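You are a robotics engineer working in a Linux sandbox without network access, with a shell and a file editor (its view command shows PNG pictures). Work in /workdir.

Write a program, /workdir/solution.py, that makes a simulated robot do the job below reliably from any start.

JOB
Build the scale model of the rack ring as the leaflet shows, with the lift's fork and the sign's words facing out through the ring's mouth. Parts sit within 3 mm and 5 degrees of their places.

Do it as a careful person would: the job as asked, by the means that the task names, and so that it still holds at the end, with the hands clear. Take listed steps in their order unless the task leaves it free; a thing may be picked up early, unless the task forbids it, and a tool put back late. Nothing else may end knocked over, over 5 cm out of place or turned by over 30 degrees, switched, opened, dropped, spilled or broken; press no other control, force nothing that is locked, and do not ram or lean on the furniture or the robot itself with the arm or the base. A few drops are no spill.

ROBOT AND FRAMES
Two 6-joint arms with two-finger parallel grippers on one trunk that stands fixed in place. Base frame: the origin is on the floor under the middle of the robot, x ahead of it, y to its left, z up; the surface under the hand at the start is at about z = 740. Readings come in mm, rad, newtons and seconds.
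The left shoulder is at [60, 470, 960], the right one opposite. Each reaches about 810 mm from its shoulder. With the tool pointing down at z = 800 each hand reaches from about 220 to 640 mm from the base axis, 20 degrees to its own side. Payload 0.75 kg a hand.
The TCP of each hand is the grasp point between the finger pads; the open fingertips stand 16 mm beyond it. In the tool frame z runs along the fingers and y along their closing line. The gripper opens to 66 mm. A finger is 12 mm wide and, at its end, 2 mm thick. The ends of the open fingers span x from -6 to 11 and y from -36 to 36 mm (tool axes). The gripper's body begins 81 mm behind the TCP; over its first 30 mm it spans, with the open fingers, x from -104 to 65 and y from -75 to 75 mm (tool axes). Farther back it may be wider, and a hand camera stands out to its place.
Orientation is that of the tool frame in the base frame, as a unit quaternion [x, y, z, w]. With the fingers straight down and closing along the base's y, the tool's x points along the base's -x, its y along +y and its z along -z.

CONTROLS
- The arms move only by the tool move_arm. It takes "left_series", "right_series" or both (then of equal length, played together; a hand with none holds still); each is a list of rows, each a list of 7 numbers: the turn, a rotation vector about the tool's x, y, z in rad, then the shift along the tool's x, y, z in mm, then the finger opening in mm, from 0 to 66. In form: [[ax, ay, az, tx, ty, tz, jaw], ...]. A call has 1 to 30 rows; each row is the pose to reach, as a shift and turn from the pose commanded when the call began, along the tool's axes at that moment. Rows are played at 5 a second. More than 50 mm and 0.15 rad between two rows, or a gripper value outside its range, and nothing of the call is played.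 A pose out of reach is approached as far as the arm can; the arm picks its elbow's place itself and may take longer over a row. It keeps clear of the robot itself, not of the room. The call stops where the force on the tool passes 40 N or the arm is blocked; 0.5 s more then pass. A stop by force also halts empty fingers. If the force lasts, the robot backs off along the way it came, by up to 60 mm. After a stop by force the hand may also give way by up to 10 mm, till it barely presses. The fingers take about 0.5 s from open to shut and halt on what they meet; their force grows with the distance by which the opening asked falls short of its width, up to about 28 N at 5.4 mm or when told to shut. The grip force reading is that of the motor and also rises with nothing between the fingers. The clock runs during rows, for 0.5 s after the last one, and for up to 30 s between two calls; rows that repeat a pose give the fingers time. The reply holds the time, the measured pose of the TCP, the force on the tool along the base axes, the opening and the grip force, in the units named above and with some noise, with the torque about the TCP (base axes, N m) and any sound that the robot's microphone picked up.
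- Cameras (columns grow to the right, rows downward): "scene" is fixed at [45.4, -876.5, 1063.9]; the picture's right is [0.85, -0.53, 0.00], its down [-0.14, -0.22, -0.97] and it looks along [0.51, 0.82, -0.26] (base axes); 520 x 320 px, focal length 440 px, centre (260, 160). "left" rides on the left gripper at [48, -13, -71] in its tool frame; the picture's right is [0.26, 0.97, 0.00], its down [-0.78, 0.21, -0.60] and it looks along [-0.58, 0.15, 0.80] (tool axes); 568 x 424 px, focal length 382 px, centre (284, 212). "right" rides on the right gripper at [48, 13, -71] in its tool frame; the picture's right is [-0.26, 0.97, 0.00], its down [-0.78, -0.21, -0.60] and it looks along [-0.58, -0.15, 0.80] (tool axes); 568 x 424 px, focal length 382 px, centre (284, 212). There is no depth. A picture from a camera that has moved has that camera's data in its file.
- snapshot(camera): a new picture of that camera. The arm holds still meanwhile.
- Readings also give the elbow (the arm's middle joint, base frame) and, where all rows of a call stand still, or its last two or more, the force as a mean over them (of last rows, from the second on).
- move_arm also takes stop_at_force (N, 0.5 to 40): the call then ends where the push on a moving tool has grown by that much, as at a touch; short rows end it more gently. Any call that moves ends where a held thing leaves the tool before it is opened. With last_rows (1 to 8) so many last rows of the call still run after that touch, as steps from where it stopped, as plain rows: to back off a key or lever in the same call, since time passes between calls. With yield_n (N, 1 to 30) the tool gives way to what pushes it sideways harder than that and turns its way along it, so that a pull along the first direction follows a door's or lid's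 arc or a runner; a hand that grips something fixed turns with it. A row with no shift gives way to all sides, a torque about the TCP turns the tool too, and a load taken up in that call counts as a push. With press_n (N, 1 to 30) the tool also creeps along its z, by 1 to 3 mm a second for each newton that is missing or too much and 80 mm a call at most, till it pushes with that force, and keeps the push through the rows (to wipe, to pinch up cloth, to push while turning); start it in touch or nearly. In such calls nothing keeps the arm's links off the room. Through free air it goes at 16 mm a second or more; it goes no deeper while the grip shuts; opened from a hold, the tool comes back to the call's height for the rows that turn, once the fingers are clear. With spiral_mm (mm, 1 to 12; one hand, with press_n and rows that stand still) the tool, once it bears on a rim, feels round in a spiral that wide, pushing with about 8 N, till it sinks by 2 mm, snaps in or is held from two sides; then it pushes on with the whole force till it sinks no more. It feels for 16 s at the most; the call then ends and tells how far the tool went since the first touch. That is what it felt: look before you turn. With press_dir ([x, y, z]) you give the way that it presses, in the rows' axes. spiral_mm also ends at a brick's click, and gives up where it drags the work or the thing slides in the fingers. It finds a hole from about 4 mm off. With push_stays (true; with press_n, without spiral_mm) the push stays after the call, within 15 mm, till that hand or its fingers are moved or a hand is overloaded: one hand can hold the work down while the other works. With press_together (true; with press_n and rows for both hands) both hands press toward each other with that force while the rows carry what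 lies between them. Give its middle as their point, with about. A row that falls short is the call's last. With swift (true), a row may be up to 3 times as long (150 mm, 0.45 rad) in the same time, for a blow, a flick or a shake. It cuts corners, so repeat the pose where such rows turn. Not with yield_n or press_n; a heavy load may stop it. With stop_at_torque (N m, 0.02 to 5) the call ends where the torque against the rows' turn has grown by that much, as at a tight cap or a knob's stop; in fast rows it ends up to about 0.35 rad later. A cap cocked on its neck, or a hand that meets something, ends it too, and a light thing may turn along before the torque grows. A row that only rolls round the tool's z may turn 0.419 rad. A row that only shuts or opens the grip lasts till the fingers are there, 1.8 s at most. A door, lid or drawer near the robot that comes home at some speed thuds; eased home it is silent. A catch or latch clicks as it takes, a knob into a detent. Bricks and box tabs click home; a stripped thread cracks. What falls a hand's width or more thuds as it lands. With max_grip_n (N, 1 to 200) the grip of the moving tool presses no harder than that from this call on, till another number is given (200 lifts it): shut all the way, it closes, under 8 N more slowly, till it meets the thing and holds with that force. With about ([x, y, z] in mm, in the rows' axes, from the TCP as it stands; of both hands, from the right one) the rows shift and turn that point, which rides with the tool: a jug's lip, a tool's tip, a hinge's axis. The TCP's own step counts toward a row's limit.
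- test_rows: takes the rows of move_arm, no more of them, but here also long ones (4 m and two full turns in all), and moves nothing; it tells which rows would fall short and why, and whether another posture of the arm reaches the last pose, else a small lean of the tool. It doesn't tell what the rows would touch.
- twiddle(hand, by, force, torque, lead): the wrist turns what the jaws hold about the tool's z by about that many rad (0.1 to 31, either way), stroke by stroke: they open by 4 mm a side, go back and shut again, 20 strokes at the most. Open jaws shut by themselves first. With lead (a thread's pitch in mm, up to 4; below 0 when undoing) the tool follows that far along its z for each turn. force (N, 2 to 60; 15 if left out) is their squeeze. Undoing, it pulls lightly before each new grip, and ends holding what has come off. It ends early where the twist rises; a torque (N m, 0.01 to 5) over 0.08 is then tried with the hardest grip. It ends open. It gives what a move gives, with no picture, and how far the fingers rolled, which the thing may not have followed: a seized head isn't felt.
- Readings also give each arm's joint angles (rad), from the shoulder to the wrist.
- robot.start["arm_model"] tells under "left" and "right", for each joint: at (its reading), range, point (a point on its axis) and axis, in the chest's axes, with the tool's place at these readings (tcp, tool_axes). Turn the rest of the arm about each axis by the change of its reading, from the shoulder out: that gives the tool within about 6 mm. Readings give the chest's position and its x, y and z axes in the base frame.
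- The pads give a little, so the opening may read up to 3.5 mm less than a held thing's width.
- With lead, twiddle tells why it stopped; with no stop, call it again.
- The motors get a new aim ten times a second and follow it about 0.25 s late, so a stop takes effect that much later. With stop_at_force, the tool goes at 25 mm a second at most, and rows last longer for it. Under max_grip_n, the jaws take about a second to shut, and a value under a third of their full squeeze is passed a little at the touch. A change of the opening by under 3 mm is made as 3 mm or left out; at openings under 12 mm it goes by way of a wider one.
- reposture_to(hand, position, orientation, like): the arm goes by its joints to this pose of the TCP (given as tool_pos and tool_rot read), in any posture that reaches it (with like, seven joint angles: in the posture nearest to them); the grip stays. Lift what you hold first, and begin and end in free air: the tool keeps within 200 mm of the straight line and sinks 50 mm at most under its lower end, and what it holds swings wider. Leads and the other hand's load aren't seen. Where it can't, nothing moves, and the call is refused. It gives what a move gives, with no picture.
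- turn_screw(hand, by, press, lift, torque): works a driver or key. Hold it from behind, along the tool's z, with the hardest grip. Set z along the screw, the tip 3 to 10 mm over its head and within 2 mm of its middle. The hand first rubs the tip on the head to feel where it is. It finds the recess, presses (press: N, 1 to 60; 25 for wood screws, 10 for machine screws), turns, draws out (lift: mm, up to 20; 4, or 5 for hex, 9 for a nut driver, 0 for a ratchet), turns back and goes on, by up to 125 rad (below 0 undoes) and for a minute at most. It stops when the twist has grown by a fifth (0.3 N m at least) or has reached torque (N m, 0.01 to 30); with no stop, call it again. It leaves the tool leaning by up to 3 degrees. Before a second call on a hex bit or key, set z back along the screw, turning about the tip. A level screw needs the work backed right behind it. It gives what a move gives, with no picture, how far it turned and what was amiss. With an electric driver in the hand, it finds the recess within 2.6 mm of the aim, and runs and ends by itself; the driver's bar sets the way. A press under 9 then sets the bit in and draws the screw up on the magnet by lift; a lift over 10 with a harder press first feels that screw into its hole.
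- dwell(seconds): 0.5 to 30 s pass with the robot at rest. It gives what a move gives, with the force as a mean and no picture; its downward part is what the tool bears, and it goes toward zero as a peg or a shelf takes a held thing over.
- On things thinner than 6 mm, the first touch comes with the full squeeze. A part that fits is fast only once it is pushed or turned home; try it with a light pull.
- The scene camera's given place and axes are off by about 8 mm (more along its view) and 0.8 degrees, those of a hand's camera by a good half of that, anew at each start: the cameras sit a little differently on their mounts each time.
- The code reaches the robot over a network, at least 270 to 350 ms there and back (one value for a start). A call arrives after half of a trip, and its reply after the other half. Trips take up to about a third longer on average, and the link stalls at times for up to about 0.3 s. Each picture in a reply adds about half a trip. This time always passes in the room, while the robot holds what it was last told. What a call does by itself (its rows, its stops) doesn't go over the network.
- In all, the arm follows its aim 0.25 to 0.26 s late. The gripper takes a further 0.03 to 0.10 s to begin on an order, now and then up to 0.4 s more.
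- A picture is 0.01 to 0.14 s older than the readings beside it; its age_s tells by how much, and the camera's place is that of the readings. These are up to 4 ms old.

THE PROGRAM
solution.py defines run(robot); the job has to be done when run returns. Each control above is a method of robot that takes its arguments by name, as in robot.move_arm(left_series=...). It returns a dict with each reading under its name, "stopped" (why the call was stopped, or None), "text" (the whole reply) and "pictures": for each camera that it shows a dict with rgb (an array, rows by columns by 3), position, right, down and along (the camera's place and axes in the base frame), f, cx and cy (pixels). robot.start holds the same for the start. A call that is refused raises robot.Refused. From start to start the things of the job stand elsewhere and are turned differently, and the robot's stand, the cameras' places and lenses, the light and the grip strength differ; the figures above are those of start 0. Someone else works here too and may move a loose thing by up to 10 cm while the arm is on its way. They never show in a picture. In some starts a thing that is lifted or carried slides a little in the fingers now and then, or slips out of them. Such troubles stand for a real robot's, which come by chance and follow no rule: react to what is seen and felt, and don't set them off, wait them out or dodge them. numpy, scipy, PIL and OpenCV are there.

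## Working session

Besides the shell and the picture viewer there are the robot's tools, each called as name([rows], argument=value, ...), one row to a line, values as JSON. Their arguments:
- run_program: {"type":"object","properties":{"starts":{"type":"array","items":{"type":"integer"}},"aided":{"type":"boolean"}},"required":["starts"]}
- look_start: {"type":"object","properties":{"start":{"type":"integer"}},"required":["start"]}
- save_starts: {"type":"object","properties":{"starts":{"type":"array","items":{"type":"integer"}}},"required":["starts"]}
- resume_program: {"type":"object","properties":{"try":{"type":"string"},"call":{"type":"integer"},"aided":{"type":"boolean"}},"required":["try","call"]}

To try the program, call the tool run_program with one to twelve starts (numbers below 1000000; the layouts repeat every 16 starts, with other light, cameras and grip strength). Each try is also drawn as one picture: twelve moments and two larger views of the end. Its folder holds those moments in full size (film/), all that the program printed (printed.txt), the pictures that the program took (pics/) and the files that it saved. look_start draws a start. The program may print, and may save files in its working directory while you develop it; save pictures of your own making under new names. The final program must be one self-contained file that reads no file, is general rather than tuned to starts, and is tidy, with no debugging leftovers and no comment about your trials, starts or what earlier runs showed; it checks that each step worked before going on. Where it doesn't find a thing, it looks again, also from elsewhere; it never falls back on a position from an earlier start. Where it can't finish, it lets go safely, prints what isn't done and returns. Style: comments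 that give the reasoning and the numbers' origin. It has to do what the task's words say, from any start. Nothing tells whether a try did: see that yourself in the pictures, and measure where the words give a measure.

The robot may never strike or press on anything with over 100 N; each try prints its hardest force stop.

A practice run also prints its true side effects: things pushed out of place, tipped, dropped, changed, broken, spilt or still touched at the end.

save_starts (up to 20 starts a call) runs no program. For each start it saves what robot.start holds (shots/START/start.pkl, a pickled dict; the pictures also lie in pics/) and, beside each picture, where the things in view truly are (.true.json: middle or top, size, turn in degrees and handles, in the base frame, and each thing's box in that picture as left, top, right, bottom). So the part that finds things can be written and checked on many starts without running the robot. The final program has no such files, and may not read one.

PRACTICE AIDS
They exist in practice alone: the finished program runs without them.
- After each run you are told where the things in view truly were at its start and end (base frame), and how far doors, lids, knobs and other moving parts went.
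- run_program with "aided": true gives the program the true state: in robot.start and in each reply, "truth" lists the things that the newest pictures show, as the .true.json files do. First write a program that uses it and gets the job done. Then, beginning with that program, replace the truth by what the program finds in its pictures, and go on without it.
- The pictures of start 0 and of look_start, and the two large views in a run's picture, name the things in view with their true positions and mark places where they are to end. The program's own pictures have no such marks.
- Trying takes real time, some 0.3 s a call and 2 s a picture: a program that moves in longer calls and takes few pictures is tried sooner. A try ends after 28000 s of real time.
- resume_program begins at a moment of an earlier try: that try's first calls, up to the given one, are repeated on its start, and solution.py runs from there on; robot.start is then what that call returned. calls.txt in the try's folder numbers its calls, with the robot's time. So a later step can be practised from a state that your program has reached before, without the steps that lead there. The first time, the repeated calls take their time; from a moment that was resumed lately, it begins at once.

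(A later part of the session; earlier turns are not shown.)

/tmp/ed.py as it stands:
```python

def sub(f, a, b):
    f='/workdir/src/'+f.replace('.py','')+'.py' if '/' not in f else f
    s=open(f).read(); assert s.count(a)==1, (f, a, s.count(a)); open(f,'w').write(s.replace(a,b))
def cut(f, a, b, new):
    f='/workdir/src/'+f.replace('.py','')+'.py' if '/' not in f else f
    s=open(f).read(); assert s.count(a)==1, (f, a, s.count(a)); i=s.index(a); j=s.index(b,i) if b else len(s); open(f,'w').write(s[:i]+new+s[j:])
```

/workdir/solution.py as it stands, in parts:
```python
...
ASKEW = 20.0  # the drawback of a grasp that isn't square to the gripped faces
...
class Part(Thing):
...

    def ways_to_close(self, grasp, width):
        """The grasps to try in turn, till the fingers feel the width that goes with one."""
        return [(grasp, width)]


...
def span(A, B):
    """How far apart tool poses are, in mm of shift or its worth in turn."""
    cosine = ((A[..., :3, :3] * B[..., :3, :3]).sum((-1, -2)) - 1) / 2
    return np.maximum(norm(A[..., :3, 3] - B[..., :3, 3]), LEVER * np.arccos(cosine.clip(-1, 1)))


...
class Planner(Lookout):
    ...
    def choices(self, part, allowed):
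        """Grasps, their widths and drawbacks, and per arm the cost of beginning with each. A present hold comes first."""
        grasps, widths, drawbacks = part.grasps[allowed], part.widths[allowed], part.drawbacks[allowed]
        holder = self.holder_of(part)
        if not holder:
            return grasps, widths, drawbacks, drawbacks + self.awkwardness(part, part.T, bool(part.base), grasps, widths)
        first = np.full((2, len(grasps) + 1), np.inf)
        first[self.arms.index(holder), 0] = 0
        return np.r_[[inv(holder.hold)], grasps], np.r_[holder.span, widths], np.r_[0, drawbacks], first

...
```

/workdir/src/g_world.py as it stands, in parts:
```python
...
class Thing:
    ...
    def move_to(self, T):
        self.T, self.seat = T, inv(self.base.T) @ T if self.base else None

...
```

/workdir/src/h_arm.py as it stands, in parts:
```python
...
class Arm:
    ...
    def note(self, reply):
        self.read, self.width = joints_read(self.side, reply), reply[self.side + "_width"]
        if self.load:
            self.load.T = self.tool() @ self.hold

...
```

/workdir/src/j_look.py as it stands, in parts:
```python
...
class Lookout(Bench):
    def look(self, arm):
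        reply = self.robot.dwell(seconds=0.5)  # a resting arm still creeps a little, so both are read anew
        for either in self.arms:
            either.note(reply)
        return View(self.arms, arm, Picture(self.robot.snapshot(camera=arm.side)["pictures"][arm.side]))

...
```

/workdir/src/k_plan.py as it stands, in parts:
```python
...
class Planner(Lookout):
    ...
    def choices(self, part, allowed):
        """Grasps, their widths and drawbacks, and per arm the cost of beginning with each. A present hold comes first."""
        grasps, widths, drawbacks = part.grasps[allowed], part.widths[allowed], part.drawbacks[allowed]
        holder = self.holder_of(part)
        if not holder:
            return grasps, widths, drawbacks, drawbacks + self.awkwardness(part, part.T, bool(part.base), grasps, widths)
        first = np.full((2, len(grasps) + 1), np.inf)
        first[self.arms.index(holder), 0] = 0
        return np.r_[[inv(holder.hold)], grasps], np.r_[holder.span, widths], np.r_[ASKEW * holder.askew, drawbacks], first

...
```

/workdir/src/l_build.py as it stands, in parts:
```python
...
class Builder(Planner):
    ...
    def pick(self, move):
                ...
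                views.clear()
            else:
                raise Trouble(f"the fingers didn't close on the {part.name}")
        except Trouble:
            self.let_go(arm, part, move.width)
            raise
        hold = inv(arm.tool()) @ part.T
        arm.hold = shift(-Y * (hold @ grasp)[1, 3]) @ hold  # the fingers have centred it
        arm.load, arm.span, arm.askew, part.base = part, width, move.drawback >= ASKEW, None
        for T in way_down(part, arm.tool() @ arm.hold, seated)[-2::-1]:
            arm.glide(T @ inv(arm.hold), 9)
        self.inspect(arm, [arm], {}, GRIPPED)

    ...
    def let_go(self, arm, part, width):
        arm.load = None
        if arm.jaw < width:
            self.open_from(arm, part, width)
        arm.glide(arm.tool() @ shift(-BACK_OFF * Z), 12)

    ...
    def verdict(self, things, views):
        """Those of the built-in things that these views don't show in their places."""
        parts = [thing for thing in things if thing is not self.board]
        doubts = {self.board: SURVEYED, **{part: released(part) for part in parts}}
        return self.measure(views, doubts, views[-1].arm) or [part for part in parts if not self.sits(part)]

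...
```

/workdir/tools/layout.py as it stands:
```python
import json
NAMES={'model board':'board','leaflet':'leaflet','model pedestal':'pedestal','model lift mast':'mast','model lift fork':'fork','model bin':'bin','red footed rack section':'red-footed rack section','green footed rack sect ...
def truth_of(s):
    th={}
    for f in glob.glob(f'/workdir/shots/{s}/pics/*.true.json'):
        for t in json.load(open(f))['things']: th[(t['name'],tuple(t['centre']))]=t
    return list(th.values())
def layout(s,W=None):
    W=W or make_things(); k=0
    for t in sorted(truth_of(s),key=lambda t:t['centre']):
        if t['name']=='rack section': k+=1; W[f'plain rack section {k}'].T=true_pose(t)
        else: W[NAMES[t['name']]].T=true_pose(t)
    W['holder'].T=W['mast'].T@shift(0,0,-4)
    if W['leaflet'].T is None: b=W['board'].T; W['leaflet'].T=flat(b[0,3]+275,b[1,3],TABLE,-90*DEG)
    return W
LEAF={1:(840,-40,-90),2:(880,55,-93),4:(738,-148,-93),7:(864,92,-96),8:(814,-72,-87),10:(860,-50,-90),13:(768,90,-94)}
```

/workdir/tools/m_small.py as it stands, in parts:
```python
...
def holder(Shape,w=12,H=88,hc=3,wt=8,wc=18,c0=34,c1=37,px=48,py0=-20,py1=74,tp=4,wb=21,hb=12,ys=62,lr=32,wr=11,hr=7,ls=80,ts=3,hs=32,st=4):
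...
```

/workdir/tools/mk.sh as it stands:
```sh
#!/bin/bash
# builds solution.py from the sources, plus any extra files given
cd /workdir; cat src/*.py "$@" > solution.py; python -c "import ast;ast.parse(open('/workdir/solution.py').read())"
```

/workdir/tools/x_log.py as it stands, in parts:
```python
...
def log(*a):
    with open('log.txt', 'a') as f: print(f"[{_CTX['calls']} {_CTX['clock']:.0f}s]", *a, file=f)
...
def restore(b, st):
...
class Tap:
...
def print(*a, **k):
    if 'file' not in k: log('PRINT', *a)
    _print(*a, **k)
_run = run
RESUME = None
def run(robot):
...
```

```bash
cd /workdir; cat > tools/x_rel2.py <<'EOF'

def run(robot):
    d = '/workdir/runs/033_start28/'
    tap = Tap(robot); now = robot.start; tap.start = pickle.load(open(d + 'start.pkl', 'rb'))
    pickle.dump(tap.start, open('start.pkl', 'wb'))
    b = Builder(tap); restore(b, pickle.load(open(d + 'm_054.pkl', 'rb'))['state'])
    for calls, side, kind, aim, read, bias, trail, load in pickle.load(open(d + 'sent.pkl', 'rb')):
        if calls <= 510:
            a = next(a for a in b.arms if a.side == side); a.aim, a.bias = aim, bias
    for a in b.arms: a.note(now)
    arm = b.arms[1]; part = arm.load; partners = []
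    b.filled[part.place], part.base = part, b.board
    part.move_to(part.T)
    b.let_go(arm, part, arm.span)
    log('verdict', b.verdict([part], [b.look(c) for c in b.arms]))
EOF
tools/mk.sh tools/x_log.py tools/x_rel2.py
```

```text
(no output)
```

resume_program(try="033_start28", call=510, aided=true)

```text
start 28: the program ran to its end; ended at 886 s after 13 calls; force stops 0; side effects: none; picture: runs/039_start28/film.png
truly, at the start (base frame, mm): model board middle [481.0, -101.0, 750.0], turned -96.0 degrees; red footed rack section middle [482.0, 314.0, 800.0], turned 138.0 degrees; rack section middle [379.0, 168.0, 794.0], turned -67.0 degrees; rack section middle [496.0, 162.0, 794.0], turned -88.0 degrees; rack section middle [640.0, 167.0, 794.0], turned 93.0 degrees; green footed rack section middle [704.0, -437.0, 800.0], turned -106.0 degrees; model pedestal middle [352.0, -317.0, 753.0], turned 64.0 degrees; model lift mast middle [557.0, -330.0, 788.0], turned -90.0 degrees; model lift fork middle [565.0, -447.0, 749.0], turned -160.0 degrees; model bin middle [429.0, -346.0, 748.0], turned 125.0 degrees; model tie beam middle [558.0, -539.0, 744.0], turned -9.0 degrees; model sign middle [619.0, -330.0, 760.0], turned -90.0 degrees
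truly, at the end (base frame, mm): model board middle [481.0, -101.0, 750.0], turned -96.0 degrees; red footed rack section middle [482.0, 314.0, 800.0], turned 138.0 degrees; rack section middle [521.0, -193.0, 806.0], turned -156.0 degrees; rack section middle [581.0, -112.0, 806.0], turned -96.0 degrees; rack section middle [640.0, 167.0, 794.0], turned 93.0 degrees; green footed rack section middle [704.0, -437.0, 800.0], turned -106.0 degrees; model pedestal middle [481.0, -101.0, 765.0], turned 174.0 degrees; model lift mast middle [480.0, -100.0, 807.0], turned -96.0 degrees; model lift fork middle [458.0, -98.0, 809.0], turned -96.0 degrees; model bin middle [444.0, -97.0, 809.0], turned -96.0 degrees; model tie beam middle [558.0, -539.0, 744.0], turned -9.0 degrees; model sign middle [619.0, -330.0, 760.0], turned -90.0 degrees; leaflet middle [857.0, -101.0, 873.0], turned -69.0 degrees
```

```bash
cd /workdir; cut -c1-200 runs/039_start28/log.txt; python tools/rep.py 039_start28 1 3 >/dev/null; python tools/rep.py 033_start28 52 53 > /dev/null
```

```text
[1 871s]   grip [35.1 35.1 35.1] width 35.0 force 0.0 moved [ 0.11  0.02 -0.11  0.07  0.14 -0.01]
[2 872s]   glide miss [ 0.29 -0.53 -0.12  1.15  0.64  2.74]
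[3 873s]   glide miss [ 0.12 -0.05 -0.07  0.43  0.38  1.45]
[5 875s] m1  plain ra 145/0.81 [-0.49  0.63  0.42  0.05  0.72 -0.77]
[6 877s]   grip [43.4 43.4] width 43.1 force 0.1 moved [-0.02  0.04  0.06 -0.26  0.03 -0.08]
[8 879s] m2  plain ra 146/0.81 [-0.01  0.04 -0.   -0.15 -0.07 -0.16]
[9 881s]   glide miss [ 0.21  0.17  0.05  0.83  0.07 -0.72]
[13 885s] m3  board 130/0.55 86/0.86 [ 0.03  0.08 -0.02 -0.06  0.15 -0.08] | plain ra 245/0.61 148/0.83 [ 0.02  0.08 -0.05 -0.01 -0.01  0.01]
[13 885s] SITS plain rack section 1 True [ 0.14  0.11  0.12 -0.32 -0.02  0.38]
[13 885s] verdict []
```

View /workdir/view/a.png

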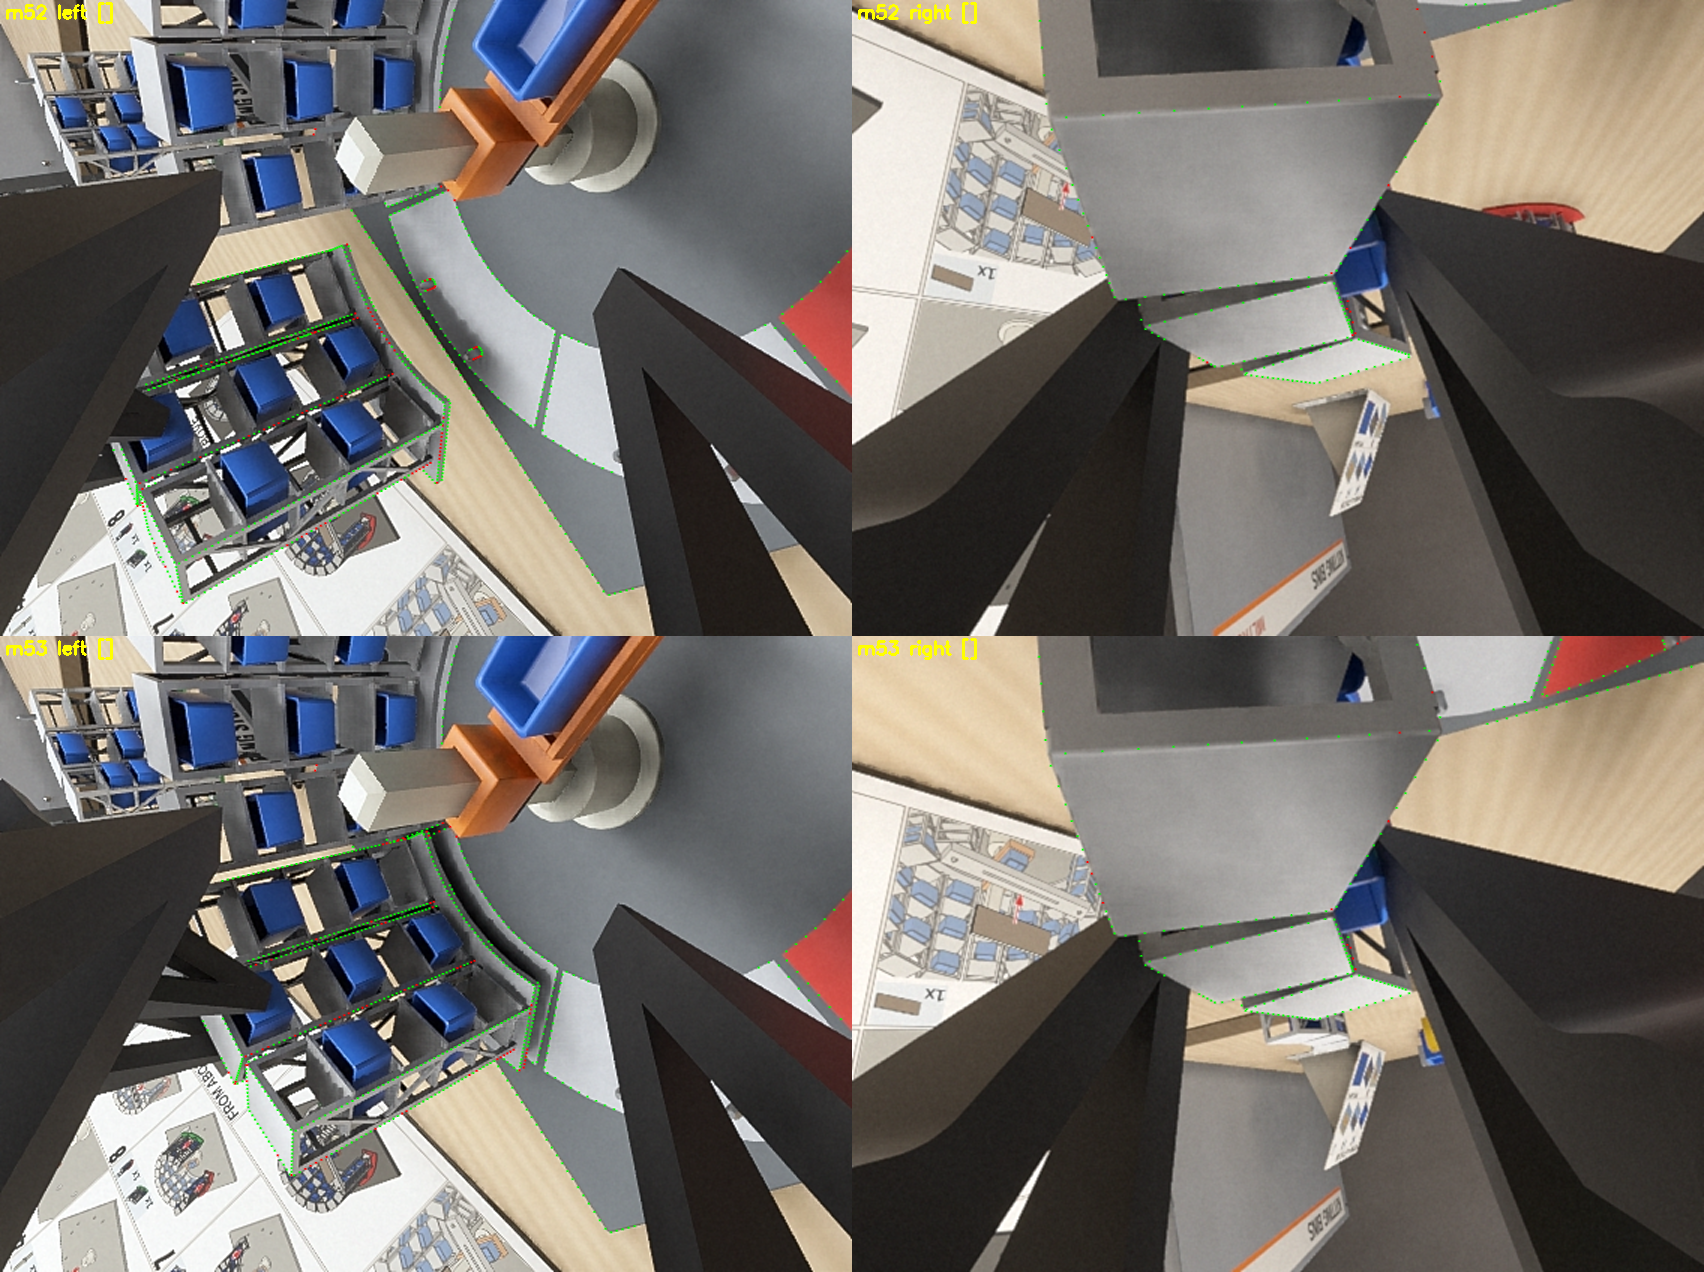

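```bash
cd /workdir; sed -n 1,320p src/e_fit.py; cat tools/rep.py
```

```text
# ======================================================================================
# Fitting shapes to pictures by their edges
# ======================================================================================

MODEL_ERROR = 0.07  # mm by which a modelled edge may be off


class Var:
    """A pose that a fit may change, with what is known of it beforehand.

    spread is the doubt in its three turns (degrees) and its three shifts (mm); None holds it fixed."""

    def __init__(self, T, spread=None):
        self.T, self.prior, self.spread, self.free = T, T, spread, spread is not None
        if self.free:
            self.info = np.diag((np.asarray(spread) * np.repeat([DEG, 1], 3)) ** -2)


def product(chain):
    T = np.eye(4)
    for var in chain:
        T = T @ var.T
    return T


def leverage(chain, P, direction, index):
    """How far the nudges of a chain's free Vars move world points along the given directions."""
    J, parent = np.zeros((len(P), 6 * len(index))), np.eye(4)
    for var in chain:
        here = parent @ var.T
        if var in index:
            k, R = 6 * index[var], parent[:3, :3]
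            J[:, k:k + 6] += np.c_[np.cross(P - here[:3, 3], direction) @ R, direction @ R]
        parent = here
    return J


def soften(edges, blur):
    """Blur a field of edges so that a lone edge keeps its size, and no crowd of them passes 1."""
    pairs = np.ascontiguousarray(edges, np.complex64)[..., None].view(np.float32)
    soft = cv2.GaussianBlur(pairs, (0, 0), blur).view(np.complex64)[..., 0] * blur * 2.5
    return soft / np.maximum(np.abs(soft), 1)


class Picture:
    """One picture, with its gradients in brightness and two colour differences."""

    # Colour differences are weighted up: white parts on pale wood differ mostly in hue.
    MIX = np.array([[0.333, 0.333, 0.333], [0.7, -0.7, 0], [0.5, 0.5, -1.0]], np.float32)

    def __init__(self, shot):
        self.rgb = np.asarray(shot["rgb"], np.uint8)
        self.f, self.c = float(shot["f"]), np.array([shot["cx"], shot["cy"]]) - 0.5
        axes = np.c_[shot["right"], shot["down"], shot["along"]]
        self.given = pose(Rotation.from_matrix(axes).as_matrix(), shot["position"])
        self.size = np.array(self.rgb.shape[1::-1])
        image = cv2.GaussianBlur(self.rgb.astype(np.float32) @ self.MIX.T, (0, 0), 0.6)
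        self.gx = cv2.Sobel(image, -1, 1, 0, scale=1 / 8)
        self.gy = cv2.Sobel(image, -1, 0, 1, scale=1 / 8)
        self.grain = max(0.7, float(np.percentile(np.hypot(norm(self.gx), norm(self.gy)), 40)))
        self.glare = cv2.erode(cv2.blur(self.rgb[..., 1], (3, 3)), np.ones((5, 5))) > 245  # white shows no edge here
        self.fields = {}

    def thin(self):
        """Edges, one pixel wide, as numbers of size up to 1 whose angle is twice their normal's.

        Summed along a shape's edges, true edges then add up while clutter cancels out."""
        g = (self.gx * self.gx - self.gy * self.gy).sum(2) + 2j * (self.gx * self.gy).sum(2)
        full, angle = np.sqrt(np.abs(g)).astype(np.float32), np.angle(g).astype(np.float32) / 2
        rows, columns = np.indices(full.shape, np.float32)
        size = np.maximum(full - 1.8 * self.grain, 0)
        for sign in (1, -1):
            size *= full >= cv2.remap(full, columns + sign * np.cos(angle), rows + sign * np.sin(angle), cv2.INTER_LINEAR)
        return size / (size + 2) * np.exp(2j * angle)

    def field(self, blur):
        if blur not in self.fields:
            self.fields[blur] = np.pad(soften(self.thin, blur), 1)
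        return self.fields[blur]

    def agreement(self, uv, normal, blur):
        """From -1 to 1: how well the picture shows an edge with this normal at these pixels."""
        at = np.clip(np.rint(uv).astype(int) + 1, 0, self.size + 1)
        return (self.field(blur)[at[..., 1], at[..., 0]] * (normal[..., 0] - 1j * normal[..., 1]) ** 2).real

    def project(self, P):
        """Pixels of points given in the camera's frame."""
        return self.f * P[..., :2] / np.maximum(P[..., 2:], 1.0) + self.c

    def inside(self, uv, margin=2):
        return ((uv > margin) & (uv < self.size - 1 - margin)).all(-1)

    def edges_near(self, uv, normal, reach, most=4):
        """The strongest edges across each normal: their offsets (px) and their credibility (0 to 1)."""
        steps = np.arange(-reach - 1, reach + 2)
        along = normal[:, ::-1] * [-1, 1]
        across, askew = 0, 0
        for side in (-1.2, 0, 1.2):  # a short stretch of the edge evens out grain and jags
            at = (uv + side * along)[:, None] + steps[:, None] * normal[:, None]
            gx, gy = (cv2.remap(g, at.astype(np.float32), None, cv2.INTER_CUBIC) for g in (self.gx, self.gy))
            across = across + (gx * normal[:, :1, None] + gy * normal[:, 1:, None]) / 3
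            askew = askew + (gx * along[:, :1, None] + gy * along[:, 1:, None]) / 3
        across, askew = norm(across), norm(askew)[:, 1:-1]
        before, here, after = across[:, :-2], across[:, 1:-1], across[:, 2:]
        peak = (here >= before) & (here > after)
        offset = steps[1:-1] + 0.5 * (after - before) / np.maximum(2 * here - before - after, 1e-6)
        strength = np.maximum(here - 2 * askew - 1.2 * self.grain, 0) * peak
        # Sharpening leaves a faint echo beside each strong edge.
        strength *= here > 0.3 * cv2.dilate(here.astype(np.float32), np.ones((1, 7)))
        best = np.argsort(-strength, 1)[:, :most]
        strength = np.take_along_axis(strength, best, 1)
        return np.take_along_axis(offset, best, 1).clip(-reach - 1, reach + 1), strength / (strength + 3.0)


class Sight:
    """One shape in one picture. Camera and shape are each placed by a chain of Vars."""

    def __init__(self, picture, camera, shape, chain, blockers=()):
        self.picture, self.camera, self.shape, self.chain = picture, camera, shape, chain
        self.blockers = blockers  # blockers: (shape, chain, mm to grow it by)

    def relative(self):
        return inv(product(self.camera)) @ product(self.chain)

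    def unhidden(self, eye, P, keep):
        keep = keep[~self.shape.hides(eye, P[keep], -self.shape.plump)]
        here = product(self.chain)
        for other, chain, grow in self.blockers:
            if len(keep):
                to_other = inv(product(chain)) @ here
                keep = keep[~other.hides(carry(to_other, eye), carry(to_other, P[keep]), grow)]
        return keep

    def choose(self, margin=2):
        """Pick the edge points that can be seen, and weigh them by the length of edge they stand for."""
        shape, picture, M = self.shape, self.picture, self.relative()
        eye, P = inv(M)[:3, 3], carry(M, shape.P)
        facing = np.einsum("nkd,nd->nk", shape.faces, eye - shape.P)
        keep = np.flatnonzero((P[:, 2] > 15) & picture.inside(picture.project(P), margin) & (facing.prod(1) <= 0))
        keep = self.unhidden(eye, shape.P, keep)
        uv = picture.project(P[keep])
        along = picture.project(carry(M, shape.P[keep] + 0.1 * shape.step[keep])) - uv
        length, along = 10 * norm(along), unit(along)
        weight = shape.weight[keep] * np.minimum(length / 4, 1)
        if len(keep) > 1:  # two edges within 2.5 px blur into one that lies at neither
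            i, j = cKDTree(uv).query_pairs(4.0, output_type="ndarray").T
            apart = np.abs(cross2(along[i], uv[j] - uv[i]))
            close = (np.abs(cross2(along[i], along[j])) < 0.25) & (apart > 0.35) & (apart < 2.5)
            close &= shape.edge[keep[i]] != shape.edge[keep[j]]
            weight[np.unique(np.r_[i[close], j[close]])] *= 0.25
        self.keep, self.uv, self.weight = keep, uv, weight
        self.normal = along[:, ::-1] * [1, -1]

    def measure(self, reach):
        self.choose()
        self.offset = self.credit = np.zeros((0, 4))
        if len(self.keep):
            self.offset, self.credit = self.picture.edges_near(self.uv, self.normal, reach)

    def leave_to(self, rival):
        """Pass over the edges that another shape accounts for better, like a painted field's round a section's foot."""
        if len(self.keep) and len(rival.keep):
            spots = self.uv[:, None] + self.offset[..., None] * self.normal[:, None]
            far, k = cKDTree(rival.uv).query(spots)
            across = np.abs(((spots - rival.uv[k]) * rival.normal[k]).sum(-1))
            alike = np.abs(cross2(self.normal[:, None], rival.normal[k])) < 0.3
            self.credit = self.credit * ~(alike & (far < 8) & (across < np.minimum(2, np.abs(self.offset))))

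    def errors(self, blur):
        """Per point: how far (px) the matching edge lies along the normal, and how sure the match is."""
        uv = self.picture.project(carry(self.relative(), self.shape.P[self.keep]))
        miss = self.offset - ((uv - self.uv) * self.normal).sum(1)[:, None]
        like = self.credit * np.exp(-0.5 * (miss / blur) ** 2)
        total = like.sum(1)
        return (like * miss).sum(1) / (total + 1e-9), total / (total + 0.12)

    def equations(self, index, sure, noise):
        """The px that each free Var's nudges move the points across their edges, and the points' weights."""
        C = product(self.camera)
        P = carry(product(self.chain), self.shape.P[self.keep])
        Pc = carry(inv(C), P)
        slope = np.c_[self.normal, -(self.normal * Pc[:, :2]).sum(1) / Pc[:, 2]] * self.picture.f / Pc[:, 2:]
        slope = slope @ C[:3, :3].T
        # Points of one edge share its errors, the picture's and the model's, so a long edge counts less than its points.
        w, edge = self.weight * sure, self.shape.edge[self.keep]
        w = w / (noise ** 2 + np.bincount(edge, w)[edge] * (noise ** 2 / 12 + (MODEL_ERROR * self.picture.f / Pc[:, 2]) ** 2))
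        return leverage(self.chain, P, slope, index) - leverage(self.camera, P, slope, index), w

    def colours(self):
        """For each coloured patch in view, its colour and whether the picture shows it there."""
        M, seen = self.relative(), []
        eye = inv(M)[:3, 3]
        P = np.array([p for _, p, _ in self.shape.patches]).reshape(-1, 3)
        uv = self.picture.project(carry(M, P))
        for k in self.unhidden(eye, P, np.flatnonzero(self.picture.inside(uv))):
            colour, point, normal = self.shape.patches[k]
            if unit(eye - point) @ normal > 0.25:
                rgb = cv2.getRectSubPix(self.picture.rgb, (3, 3), tuple(uv[k])).mean((0, 1))
                seen.append((colour, is_colour(colour, rgb)))
        return seen


def is_colour(name, rgb):
    """Told mostly by hue, with wide limits, as exposure and colour cast vary a lot."""
    hue, saturation, value = cv2.cvtColor(np.float32([[rgb]]), cv2.COLOR_RGB2HSV)[0, 0]
    return {"red": (hue < 16 or hue > 335) and saturation > 0.22, "orange": 10 < hue < 48 and saturation > 0.45,
            "green": 85 < hue < 170 and saturation > 0.15, "blue": 195 < hue < 250 and saturation > 0.3,
            "grey": saturation < 0.25, "pale": saturation < 0.25 and value > 50, "dark": saturation < 0.3 and value < 190}[name]


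def cross2(a, b):
    return a[..., 0] * b[..., 1] - a[..., 1] * b[..., 0]


def free_vars(sights):
    return {v: k for k, v in enumerate(dict.fromkeys(v for s in sights for v in s.camera + s.chain if v.free))}


def fit(sights, reaches):
    """Move the free Vars till the shapes' edges lie on the pictures' edges; returns their covariance.

    Every point is drawn softly to all edges near it, and the softness shrinks with the reach (px)."""
    index = free_vars(sights)
    if not index:
        return None
    for reach in reaches:
        for s in sights:
            s.measure(reach)
        for s, rival in itertools.permutations(sights, 2):
            if s.picture is rival.picture:
                s.leave_to(rival)
        for blur in np.geomspace(reach / 2, max(reach / 5, 0.6), 4):
            H = block_diag(*(v.info for v in index))
            g = H @ np.concatenate([gap(v.prior, v.T) for v in index])
            for s in sights:
                if len(s.keep):
                    miss, sure = s.errors(blur)
                    J, w = s.equations(index, sure, 0.6 * blur)
                    H += J.T @ (w[:, None] * J)
                    g += J.T @ (w * miss)
            for v, step in zip(index, np.linalg.solve(H, g).reshape(-1, 6)):
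                v.T = nudged(v.T, step)
    return np.linalg.inv(H)


def support(sights):
    """How many points' worth of edge should show, and the share of it that does."""
    due = found = 0.0
    for s in sights:
        s.measure(3)
        sure, glare = s.errors(0.9)[1], s.picture.glare[tuple(np.rint(s.uv).astype(int).T[::-1])]
        due, found = due + s.weight @ np.where(glare, 0.25 + 0.75 * sure, 1), found + s.weight @ sure
    return due, found / (due + 1e-9)


def colour_match(sights, unseen=1.0):
    """The share of patches that look right, for the colour that does worst; `unseen` where none is in view."""
    seen = [patch for s in sights for patch in s.colours()]
    return min((np.mean([right for name, right in seen if name == colour]) for colour, _ in seen), default=unseen)


def scan(sights, moves, blur, margin=-20):
    """How well the pictures would fit if the shape were moved so (poses in its own frame)."""
    score = np.zeros(len(moves))
    for s in sights:
        s.choose(margin)
        every = 1 + len(s.keep) // 100
        P, step, weight = s.shape.P[s.keep[::every]], s.shape.step[s.keep[::every]], s.weight[::every] * every
        for k in range(0, len(moves), 4000):
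            M = s.relative() @ moves[k:k + 4000]
            uv = s.picture.project(carry(M, P))
            along = unit(s.picture.project(carry(M, P + 0.1 * step)) - uv)
            score[k:k + 4000] += s.picture.agreement(uv, along[..., ::-1] * [1, -1], blur) @ weight
    return score


def jog(var, sights, rank):
    """Try a shape's Var all over its wide doubts (2.5 mm or degrees and more), so that a fit begins at the right edges.

    With a rank over 0, so many better peaks are passed over; with None it stays as it is."""
    if rank is None or not sights:
        return
    chain, pitch = sights[0].chain, np.repeat([1.2 / sights[0].shape.radius / DEG, 1.2], 3)
    rows = grid(*(within(1.6 * doubt, step) if doubt >= 2.5 else [0] for doubt, step in zip(var.spread, pitch)))
    tried, rest = changes(rows), product(chain[chain.index(var) + 1:])
    tried = pose(tried[:, :3, :3] @ var.T[:3, :3], var.T[:3, 3] + rows[:, 3:])
    score = scan(sights, inv(var.T @ rest) @ tried @ rest, 2.5) / (sum(s.weight.sum() for s in sights) + 10)
    score -= 0.015 * norm(rows / var.spread) ** 2
    for _ in range(rank):
        score[np.abs((rows - rows[score.argmax()]) / pitch).max(1) < 2.5] = -np.inf
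    var.T = tried[score.argmax()] if np.isfinite(score.max()) else var.T


def aim_search(sights, turn_by, roll_by, blur=2.0, most=3):
    """The likeliest turns of the camera (up to so many rad) that bring the shapes onto the picture's edges."""
    for s in sights:
        s.choose()
    if sum(len(s.keep) for s in sights) < 5:
        return []
    picture, camera = sights[0].picture, product(sights[0].camera)
    P = np.vstack([carry(s.relative(), s.shape.P[s.keep]) for s in sights])
    normal, weight = np.vstack([s.normal for s in sights]), np.hstack([s.weight for s in sights])
    some = np.linspace(0, len(P) - 1, min(len(P), 260)).astype(int)
    P, normal, weight = P[some], normal[some], weight[some]
    pitch = 1.5 * blur / picture.f
    spread = np.sqrt(np.mean(norm(picture.project(P) - picture.project(P).mean(0)) ** 2)) + 1
    pans = np.arange(-turn_by, turn_by + 1e-9, pitch)
    rolls = np.linspace(-roll_by, roll_by, 1 + 2 * int(np.ceil(roll_by * spread / (1.5 * blur))))
    axis = unit(P.mean(0))
    across = unit(np.cross(Y, axis))
    turns = Rotation.from_rotvec(grid(pans, pans) @ np.array([across, np.cross(axis, across)])).as_matrix()
    score = np.array([picture.agreement(picture.project((P @ rot(axis * roll).T) @ turns.transpose(0, 2, 1)),
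                                        normal, blur) @ weight for roll in rolls])
    best = score.max(0).reshape(len(pans), -1).astype(np.float32)
    peaks = np.flatnonzero(best == cv2.dilate(best, np.ones((5, 5))))
    peaks = peaks[np.argsort(-best.flat[peaks])][:most]
    return [camera @ pose((turns[k] @ rot(axis * rolls[score[:, k].argmax()])).T) for k in peaks]


# offline replay of a logged measure call
exec(open('/workdir/tools/dev.py').read())
import json
_h=open('/workdir/tools/x_log.py').read(); exec(_h[_h.index('def state_of'):_h.index('class Tap')])
_U=np.r_[[1/DEG]*3,1,1,1]
class _R: pass
_B={}
def bench(run):
    if run not in _B:
        r=_R(); r.start=load(f'/workdir/runs/{run}/start.pkl'); _B[run]=Builder(r)
    return _B[run]
def picture(run,index):
    fs=sorted((f for f in glob.glob(f'/workdir/runs/{run}/pics/*.png') if not os.path.basename(f).startswith('000_')),key=lambda f:int(os.path.basename(f).split('_')[0]))
    f=fs[index-1]; j=json.load(open(f[:-3]+'json')); j['rgb']=cv2.imread(f)[...,::-1]
    return Picture(j)
def unpack(run,b,packed):
    arms={a.side:a for a in b.arms}; views=[]
    for side,index,reads,widths in packed:
        v=View(b.arms,arms[side],picture(run,index))
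        v.reads={a:(a.read if np.array_equal(a.read,reads[s]) else reads[s]) for s,a in arms.items()}; v.widths={a:widths[s] for s,a in arms.items()}; views.append(v)
    return views
def replay(run,n):
    m=load(f'/workdir/runs/{run}/m_{n:03d}.pkl'); b=bench(run); restore(b,m['state'])
    doubts={b.things[k]:v for k,v in m['doubts'].items()}
    return b,unpack(run,b,m['views']),doubts,next(a for a in b.arms if a.side==m['worker'])
def show(run,ns,scale=1.5,cols=2,name='view/a.png'):
    ims=[]
    for n in ns:
        b,views,doubts,w=replay(run,n); got={}
        keep=Scene.keep; sup=support
        init=Scene.__init__
        def spy(self,*a,**k): init(self,*a,**k); got['scene']=self
        Scene.__init__=spy
        amiss=b.measure(views,doubts,w); Scene.__init__=init
        ss=got['scene'].sights(views,doubts)
        for v in views:
            own=[s for s in ss if s.view is v]
            im=draw(own,scale) if own else cv2.resize(v.picture.rgb,None,fx=scale,fy=scale)
            cv2.putText(im,f'm{n} {v.arm.side} '+str([t.name for t in amiss]),(5,18),0,0.6,(255,255,0),2); ims.append(im)
    sheet(ims,cols,name)
if __name__=='__main__' and len(sys.argv)>2 and sys.argv[0].endswith('rep.py'): show(sys.argv[1],list(map(int,sys.argv[2:])))
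```

```bash
cd /workdir; cat > /tmp/t50.py <<'EOF'
import re,glob,sys
rows=[]
for f in sorted(sum((glob.glob(f'/workdir/runs/{p}*/log.txt') for p in sys.argv[1:]),[])):
    for l in open(f):
        m=re.match(r'\[\d+ \d+s\] (m\d+) (AMISS \[.*?\])?(.*)',l)
        if not m: continue
        for part in m.group(3).split('|'):
            pr=[(int(a),float(b)) for a,b in re.findall(r'(\d+)/(\d\.\d+)',part)]
            d=sum(a for a,b in pr)
            if d>12: rows.append((sum(a*b for a,b in pr)/d,f.split('/')[-2],m.group(1),bool(m.group(2)),part.strip()[:8],pr))
rows.sort(); print(len(rows))
for r in rows:
    if r[0]<0.62: print('%.2f'%r[0],*r[1:])
EOF
python /tmp/t50.py 033 | cut -c1-130
```

```text
1440
0.10 033_start28 m59 True plain ra [(129, 0.1)]
0.13 033_start28 m58 True plain ra [(238, 0.18), (147, 0.17), (192, 0.17), (219, 0.12), (218, 0.1), (176, 0.05)]
0.14 033_start28 m55 True plain ra [(247, 0.17), (131, 0.08)]
0.16 033_start28 m57 True plain ra [(238, 0.18), (147, 0.17), (192, 0.17), (219, 0.12)]
0.18 033_start28 m56 True plain ra [(238, 0.18), (147, 0.17)]
0.24 033_start24 m52 False board 20 [(205, 0.24), (0, 0.0)]
0.43 033_start30 m61 False board 28 [(286, 0.41), (15, 0.88)]
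0.45 033_start31 m108 False sign 89/ [(89, 0.28), (88, 0.62)]
0.47 033_start31 m105 False sign 88/ [(88, 0.28), (88, 0.66)]
0.48 033_start31 m106 False sign 88/ [(88, 0.3), (89, 0.65)]
0.49 033_start31 m104 False sign 87/ [(87, 0.34), (89, 0.63)]
0.50 033_start31 m108 False board 79 [(79, 0.44), (21, 0.71)]
0.50 033_start27 m95 False tie beam [(139, 0.25), (95, 0.86)]
0.51 033_start27 m97 False plain ra [(205, 0.4), (91, 0.77)]
0.52 033_start27 m92 False tie beam [(197, 0.43), (49, 0.88)]
0.52 033_start30 m63 False board 20 [(207, 0.44), (51, 0.86)]
0.53 033_start31 m107 False sign 87/ [(87, 0.33), (88, 0.72)]
0.53 033_start31 m101 False sign 86/ [(86, 0.33), (88, 0.72)]
0.53 033_start27 m64 False board 17 [(177, 0.4), (85, 0.8)]
0.53 033_start17 m83 False board 13 [(134, 0.4), (62, 0.82)]
0.54 033_start30 m115 False plain ra [(196, 0.38), (116, 0.8)]
0.54 033_start17 m113 False red-foot [(158, 0.37), (143, 0.72)]
0.54 033_start28 m52 False board 22 [(220, 0.52), (12, 0.87)]
0.54 033_start17 m82 False board 20 [(205, 0.45), (65, 0.82)]
0.54 033_start26 m53 False plain ra [(201, 0.49), (37, 0.81)]
0.54 033_start27 m40 False board 16 [(166, 0.51), (16, 0.88)]
0.55 033_start31 m101 False tie beam [(253, 0.47), (96, 0.75)]
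0.55 033_start27 m39 False board 16 [(167, 0.52), (15, 0.85)]
0.55 033_start26 m54 False plain ra [(204, 0.5), (36, 0.82)]
0.55 033_start26 m100 False tie beam [(165, 0.42), (80, 0.82)]
0.56 033_start31 m93 False green-fo [(54, 0.54), (16, 0.61)]
0.56 033_start26 m104 False red-foot [(150, 0.38), (119, 0.78)]
0.56 033_start31 m103 False board 76 [(76, 0.47), (39, 0.73)]
0.56 033_start26 m103 False plain ra [(168, 0.54), (22, 0.73)]
0.56 033_start31 m103 False sign 85/ [(85, 0.45), (89, 0.67)]
0.57 033_start17 m100 False green-fo [(122, 0.52), (24, 0.8)]
0.57 033_start25 m97 False plain ra [(149, 0.53), (27, 0.77)]
0.57 033_start28 m56 True board 65 [(65, 0.41), (140, 0.64)]
0.57 033_start31 m107 False board 78 [(78, 0.51), (26, 0.74)]
0.57 033_start24 m24 False mast 45/ [(45, 0.57), (0, 0.0)]
0.57 033_start31 m108 False tie beam [(266, 0.56), (52, 0.64)]
0.57 033_start30 m64 False board 20 [(207, 0.5), (52, 0.87)]
0.58 033_start31 m105 False tie beam [(264, 0.52), (84, 0.76)]
0.58 033_start31 m106 False board 78 [(78, 0.52), (30, 0.73)]
0.58 033_start26 m33 False board 39 [(393, 0.5), (104, 0.88)]
0.58 033_start24 m53 False board 15 [(156, 0.58), (0, 0.0)]
0.58 033_start31 m24 False mast 57/ [(57, 0.58), (0, 0.0)]
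0.58 033_start28 m54 False board 15 [(151, 0.5), (42, 0.87)]
0.58 033_start30 m110 False tie beam [(220, 0.5), (78, 0.81)]
0.58 033_start17 m99 False green-fo [(119, 0.55), (26, 0.73)]
0.58 033_start17 m84 False board 13 [(136, 0.48), (66, 0.8)]
0.59 033_start31 m100 False sign 88/ [(88, 0.45), (81, 0.74)]
0.59 033_start17 m73 False board 18 [(185, 0.59), (0, 0.0)]
0.59 033_start17 m112 False plain ra [(174, 0.49), (87, 0.79)]
0.59 033_start31 m92 False green-fo [(53, 0.57), (17, 0.66)]
0.59 033_start31 m105 False board 79 [(79, 0.53), (30, 0.76)]
0.60 033_start30 m47 False plain ra [(211, 0.48), (137, 0.78)]
0.60 033_start24 m54 False board 15 [(158, 0.6), (0, 0.0)]
0.60 033_start31 m22 False mast 62/ [(62, 0.6), (0, 0.0)]
0.60 033_start31 m23 False mast 55/ [(55, 0.6), (0, 0.0)]
0.60 033_start31 m104 False board 78 [(78, 0.59), (13, 0.67)]
0.60 033_start24 m52 False plain ra [(168, 0.52), (60, 0.83)]
0.60 033_start17 m111 False mast 49/ [(49, 0.51), (71, 0.67)]
0.61 033_start30 m62 False board 20 [(207, 0.54), (54, 0.86)]
0.61 033_start31 m112 False mast 53/ [(53, 0.62), (3, 0.38)]
0.61 033_start31 m102 False sign 86/ [(86, 0.46), (91, 0.75)]
0.61 033_start17 m101 False red-foot [(151, 0.61), (0, 0.0)]
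0.61 033_start24 m23 False mast 43/ [(43, 0.61), (0, 0.0)]
0.61 033_start24 m55 False board 16 [(160, 0.61), (0, 0.0)]
0.61 033_start26 m22 False mast 71/ [(71, 0.61), (0, 0.0)]
0.61 033_start26 m23 False mast 79/ [(79, 0.61), (0, 0.0)]
0.61 033_start27 m40 False plain ra [(209, 0.54), (76, 0.81)]
0.61 033_start24 m53 False plain ra [(153, 0.53), (67, 0.8)]
0.61 033_start24 m45 False plain ra [(166, 0.47), (120, 0.81)]
0.61 033_start31 m106 False tie beam [(264, 0.56), (84, 0.78)]
0.61 033_start30 m61 False plain ra [(177, 0.52), (89, 0.8)]
0.62 033_start31 m103 False tie beam [(256, 0.57), (79, 0.77)]
0.62 033_start17 m113 False sign 96/ [(96, 0.64), (66, 0.59)]
0.62 033_start26 m52 False board 22 [(228, 0.62), (0, 0.0)]
```

```bash
cd /workdir; export OMP_NUM_THREADS=1 OPENBLAS_NUM_THREADS=1; tools/mk.sh; cat /tmp/t12.py; cat tools/dev.py | head -30; timeout 500 python /tmp/t12.py 8 | cut -c1-200; tools/mk.sh tools/x_log.py; sed -i "s#^RESUME = None#RESUME = '/workdir/runs/033_start24/cp_516_left.pkl'#" solution.py
```

```text
exec(open('/workdir/tools/dev.py').read()); exec(open('/workdir/tools/layout.py').read())
import time
class R: pass
for s in map(int,sys.argv[1:]):
    r=R(); r.start=load(f'/workdir/shots/{s}/start.pkl'); b=Planner(r); layout(s,b.things); b.unseen=[]
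    if s in LEAF: b.things['leaflet'].T=flat(*LEAF[s][:2],TABLE,LEAF[s][2]*DEG)
    b.table_top=ConvexHull(np.vstack([carry(t.T,t.dots)[:,:2] for t in b.known()])).equations
    out=[]; t0=time.time()
    for place in STEPS:
        c=[t for t in b.things.values() if t.seat is None and (t.name.startswith(place) or (place in('left','back','right') and t.name.startswith('plain')))]
        for t in c: t.place=place
        ms=[(b.plan(t),t) for t in c]; m,t=min(ms,key=lambda x:x[0].cost); txt=f'{place[:4]} {m.cost:.1f}'
        for k in range(3):
            txt+=' '+m.arm.side[0].upper()+str(int(np.degrees(np.arccos(-m.grasp[2,2]))))
            if m.spot is None: break
            txt+='b' if m.spot[2,3]>745 else 't'; t.T=m.spot; m=b.plan(t)
        t.base=b.board; t.seat=seat_of(place); t.T=b.board.T@t.seat; out.append(txt)
    print(s,round(time.time()-t0),'s |',' | '.join(out),flush=True)
import glob,pickle,sys,os
_ns=globals()
for _f in sorted(glob.glob('/workdir/src/*.py')):
    exec(compile(open(_f).read(),_f,'exec'),_ns)
np.set_printoptions(precision=2,suppress=True,linewidth=200)
def load(f): return pickle.load(open(f,'rb'))
def draw(sights,scale=2,img=None,crop=None):
    p=sights[0].picture
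    im=cv2.resize(p.rgb,None,fx=scale,fy=scale,interpolation=cv2.INTER_CUBIC) if img is None else img
    for s in sights:
        s.measure(3)
        if not len(s.keep): continue
        miss,sure=s.errors(0.9)
        for uv,k,w in zip(s.uv,sure,s.weight):
            c=(0,255,0) if k>0.5 else (255,0,0)
            cv2.circle(im,tuple((((uv+0.5)*scale-0.5)*16).astype(int)),16 if scale>1.5 else 8,c,-1,cv2.LINE_AA,4)
    if crop:
        uv=np.vstack([s.uv for s in sights[:1]]); c=(uv.min(0)+uv.max(0))/2*scale if len(uv) else np.array([284,212])*scale
        im=cv2.getRectSubPix(im,(crop,crop),tuple(c))
    return im
def sheet(ims,cols,name='view/a.png'):
    ims=list(ims)
    while len(ims)%cols: ims.append(ims[0]*0)
    cv2.imwrite('/workdir/'+name,np.vstack([np.hstack(ims[i:i+cols]) for i in range(0,len(ims),cols)])[...,::-1])
def true_pose(t): return flat(t['centre'][0],t['centre'][1],t['foot_top_z'][0],t['yaw']*DEG)Traceback (most recent call last):
  File "/tmp/t12.py", line 12, in <module>
    ms=[(b.plan(t),t) for t in c]; m,t=min(ms,key=lambda x:x[0].cost); txt=f'{place[:4]} {m.cost:.1f}'
         ~~~~~~^^^
  File "/workdir/src/k_plan.py", line 78, in plan
    move = self.plan_among(part, part.drawbacks < ASKEW)
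  File "/workdir/src/k_plan.py", line 102, in plan_among
    best = cheapest([best, *self.detours(part, self.spots(part), grasps, widths, first, last)])
                    ^^^^^^^^^^^^^^^^^^^^^^^^^^^^^^^^^^^^^^^^^^^^^^^^^^^^^^^^^^^^^^^^^^^^^^^^^^
  File "/workdir/src/k_plan.py", line 123, in detours
    yield Move(cost, part, self.arms[k], grasps[g], widths[g], drawbacks[g], spots[s])
                                                               ^^^^^^^^^
NameError: name 'drawbacks' is not defined
```

```bash
cd /workdir; export OMP_NUM_THREADS=1 OPENBLAS_NUM_THREADS=1; cp keep/src_033/k_plan.py src/k_plan.py; cat > /tmp/e1.py <<'EOF'
exec(open('/tmp/ed.py').read())
sub('k_plan', "np.r_[holder.span, widths], np.r_[0, drawbacks], first", "np.r_[holder.span, widths], np.r_[ASKEW * holder.askew, drawbacks], first")
sub('l_build', "arm.load, arm.span, arm.askew, part.base = part, width, move.drawback >= ASKEW, None", "arm.load, arm.span, arm.askew, part.base = part, width, part.askew(move.grasp), None")
sub('g_world', '''    def ways_to_close(self, grasp, width):
        """The grasps to try''', '''    def askew(self, grasp):
        return self.drawbacks[span(self.grasps, grasp).argmin()] >= ASKEW

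    def ways_to_close(self, grasp, width):
        """The grasps to try''')
EOF
python /tmp/e1.py; timeout 500 python /tmp/t12.py 8 | cut -c1-250; tools/mk.sh tools/x_log.py; sed -i "s#^RESUME = None#RESUME = '/workdir/runs/033_start24/cp_516_left.pkl'#" solution.py
```

```text
8 18 s | pede 0.8 R29 | mast 1.3 R29 | fork 3.4 R29 | bin 2.8 R29 | righ 4.7 R52 | back 5.3 L52 | left inf L45 | red 0.9 L7 | gree 0.4 R0 | tie  29.2 R7t R22 | sign 2.0 R29
```

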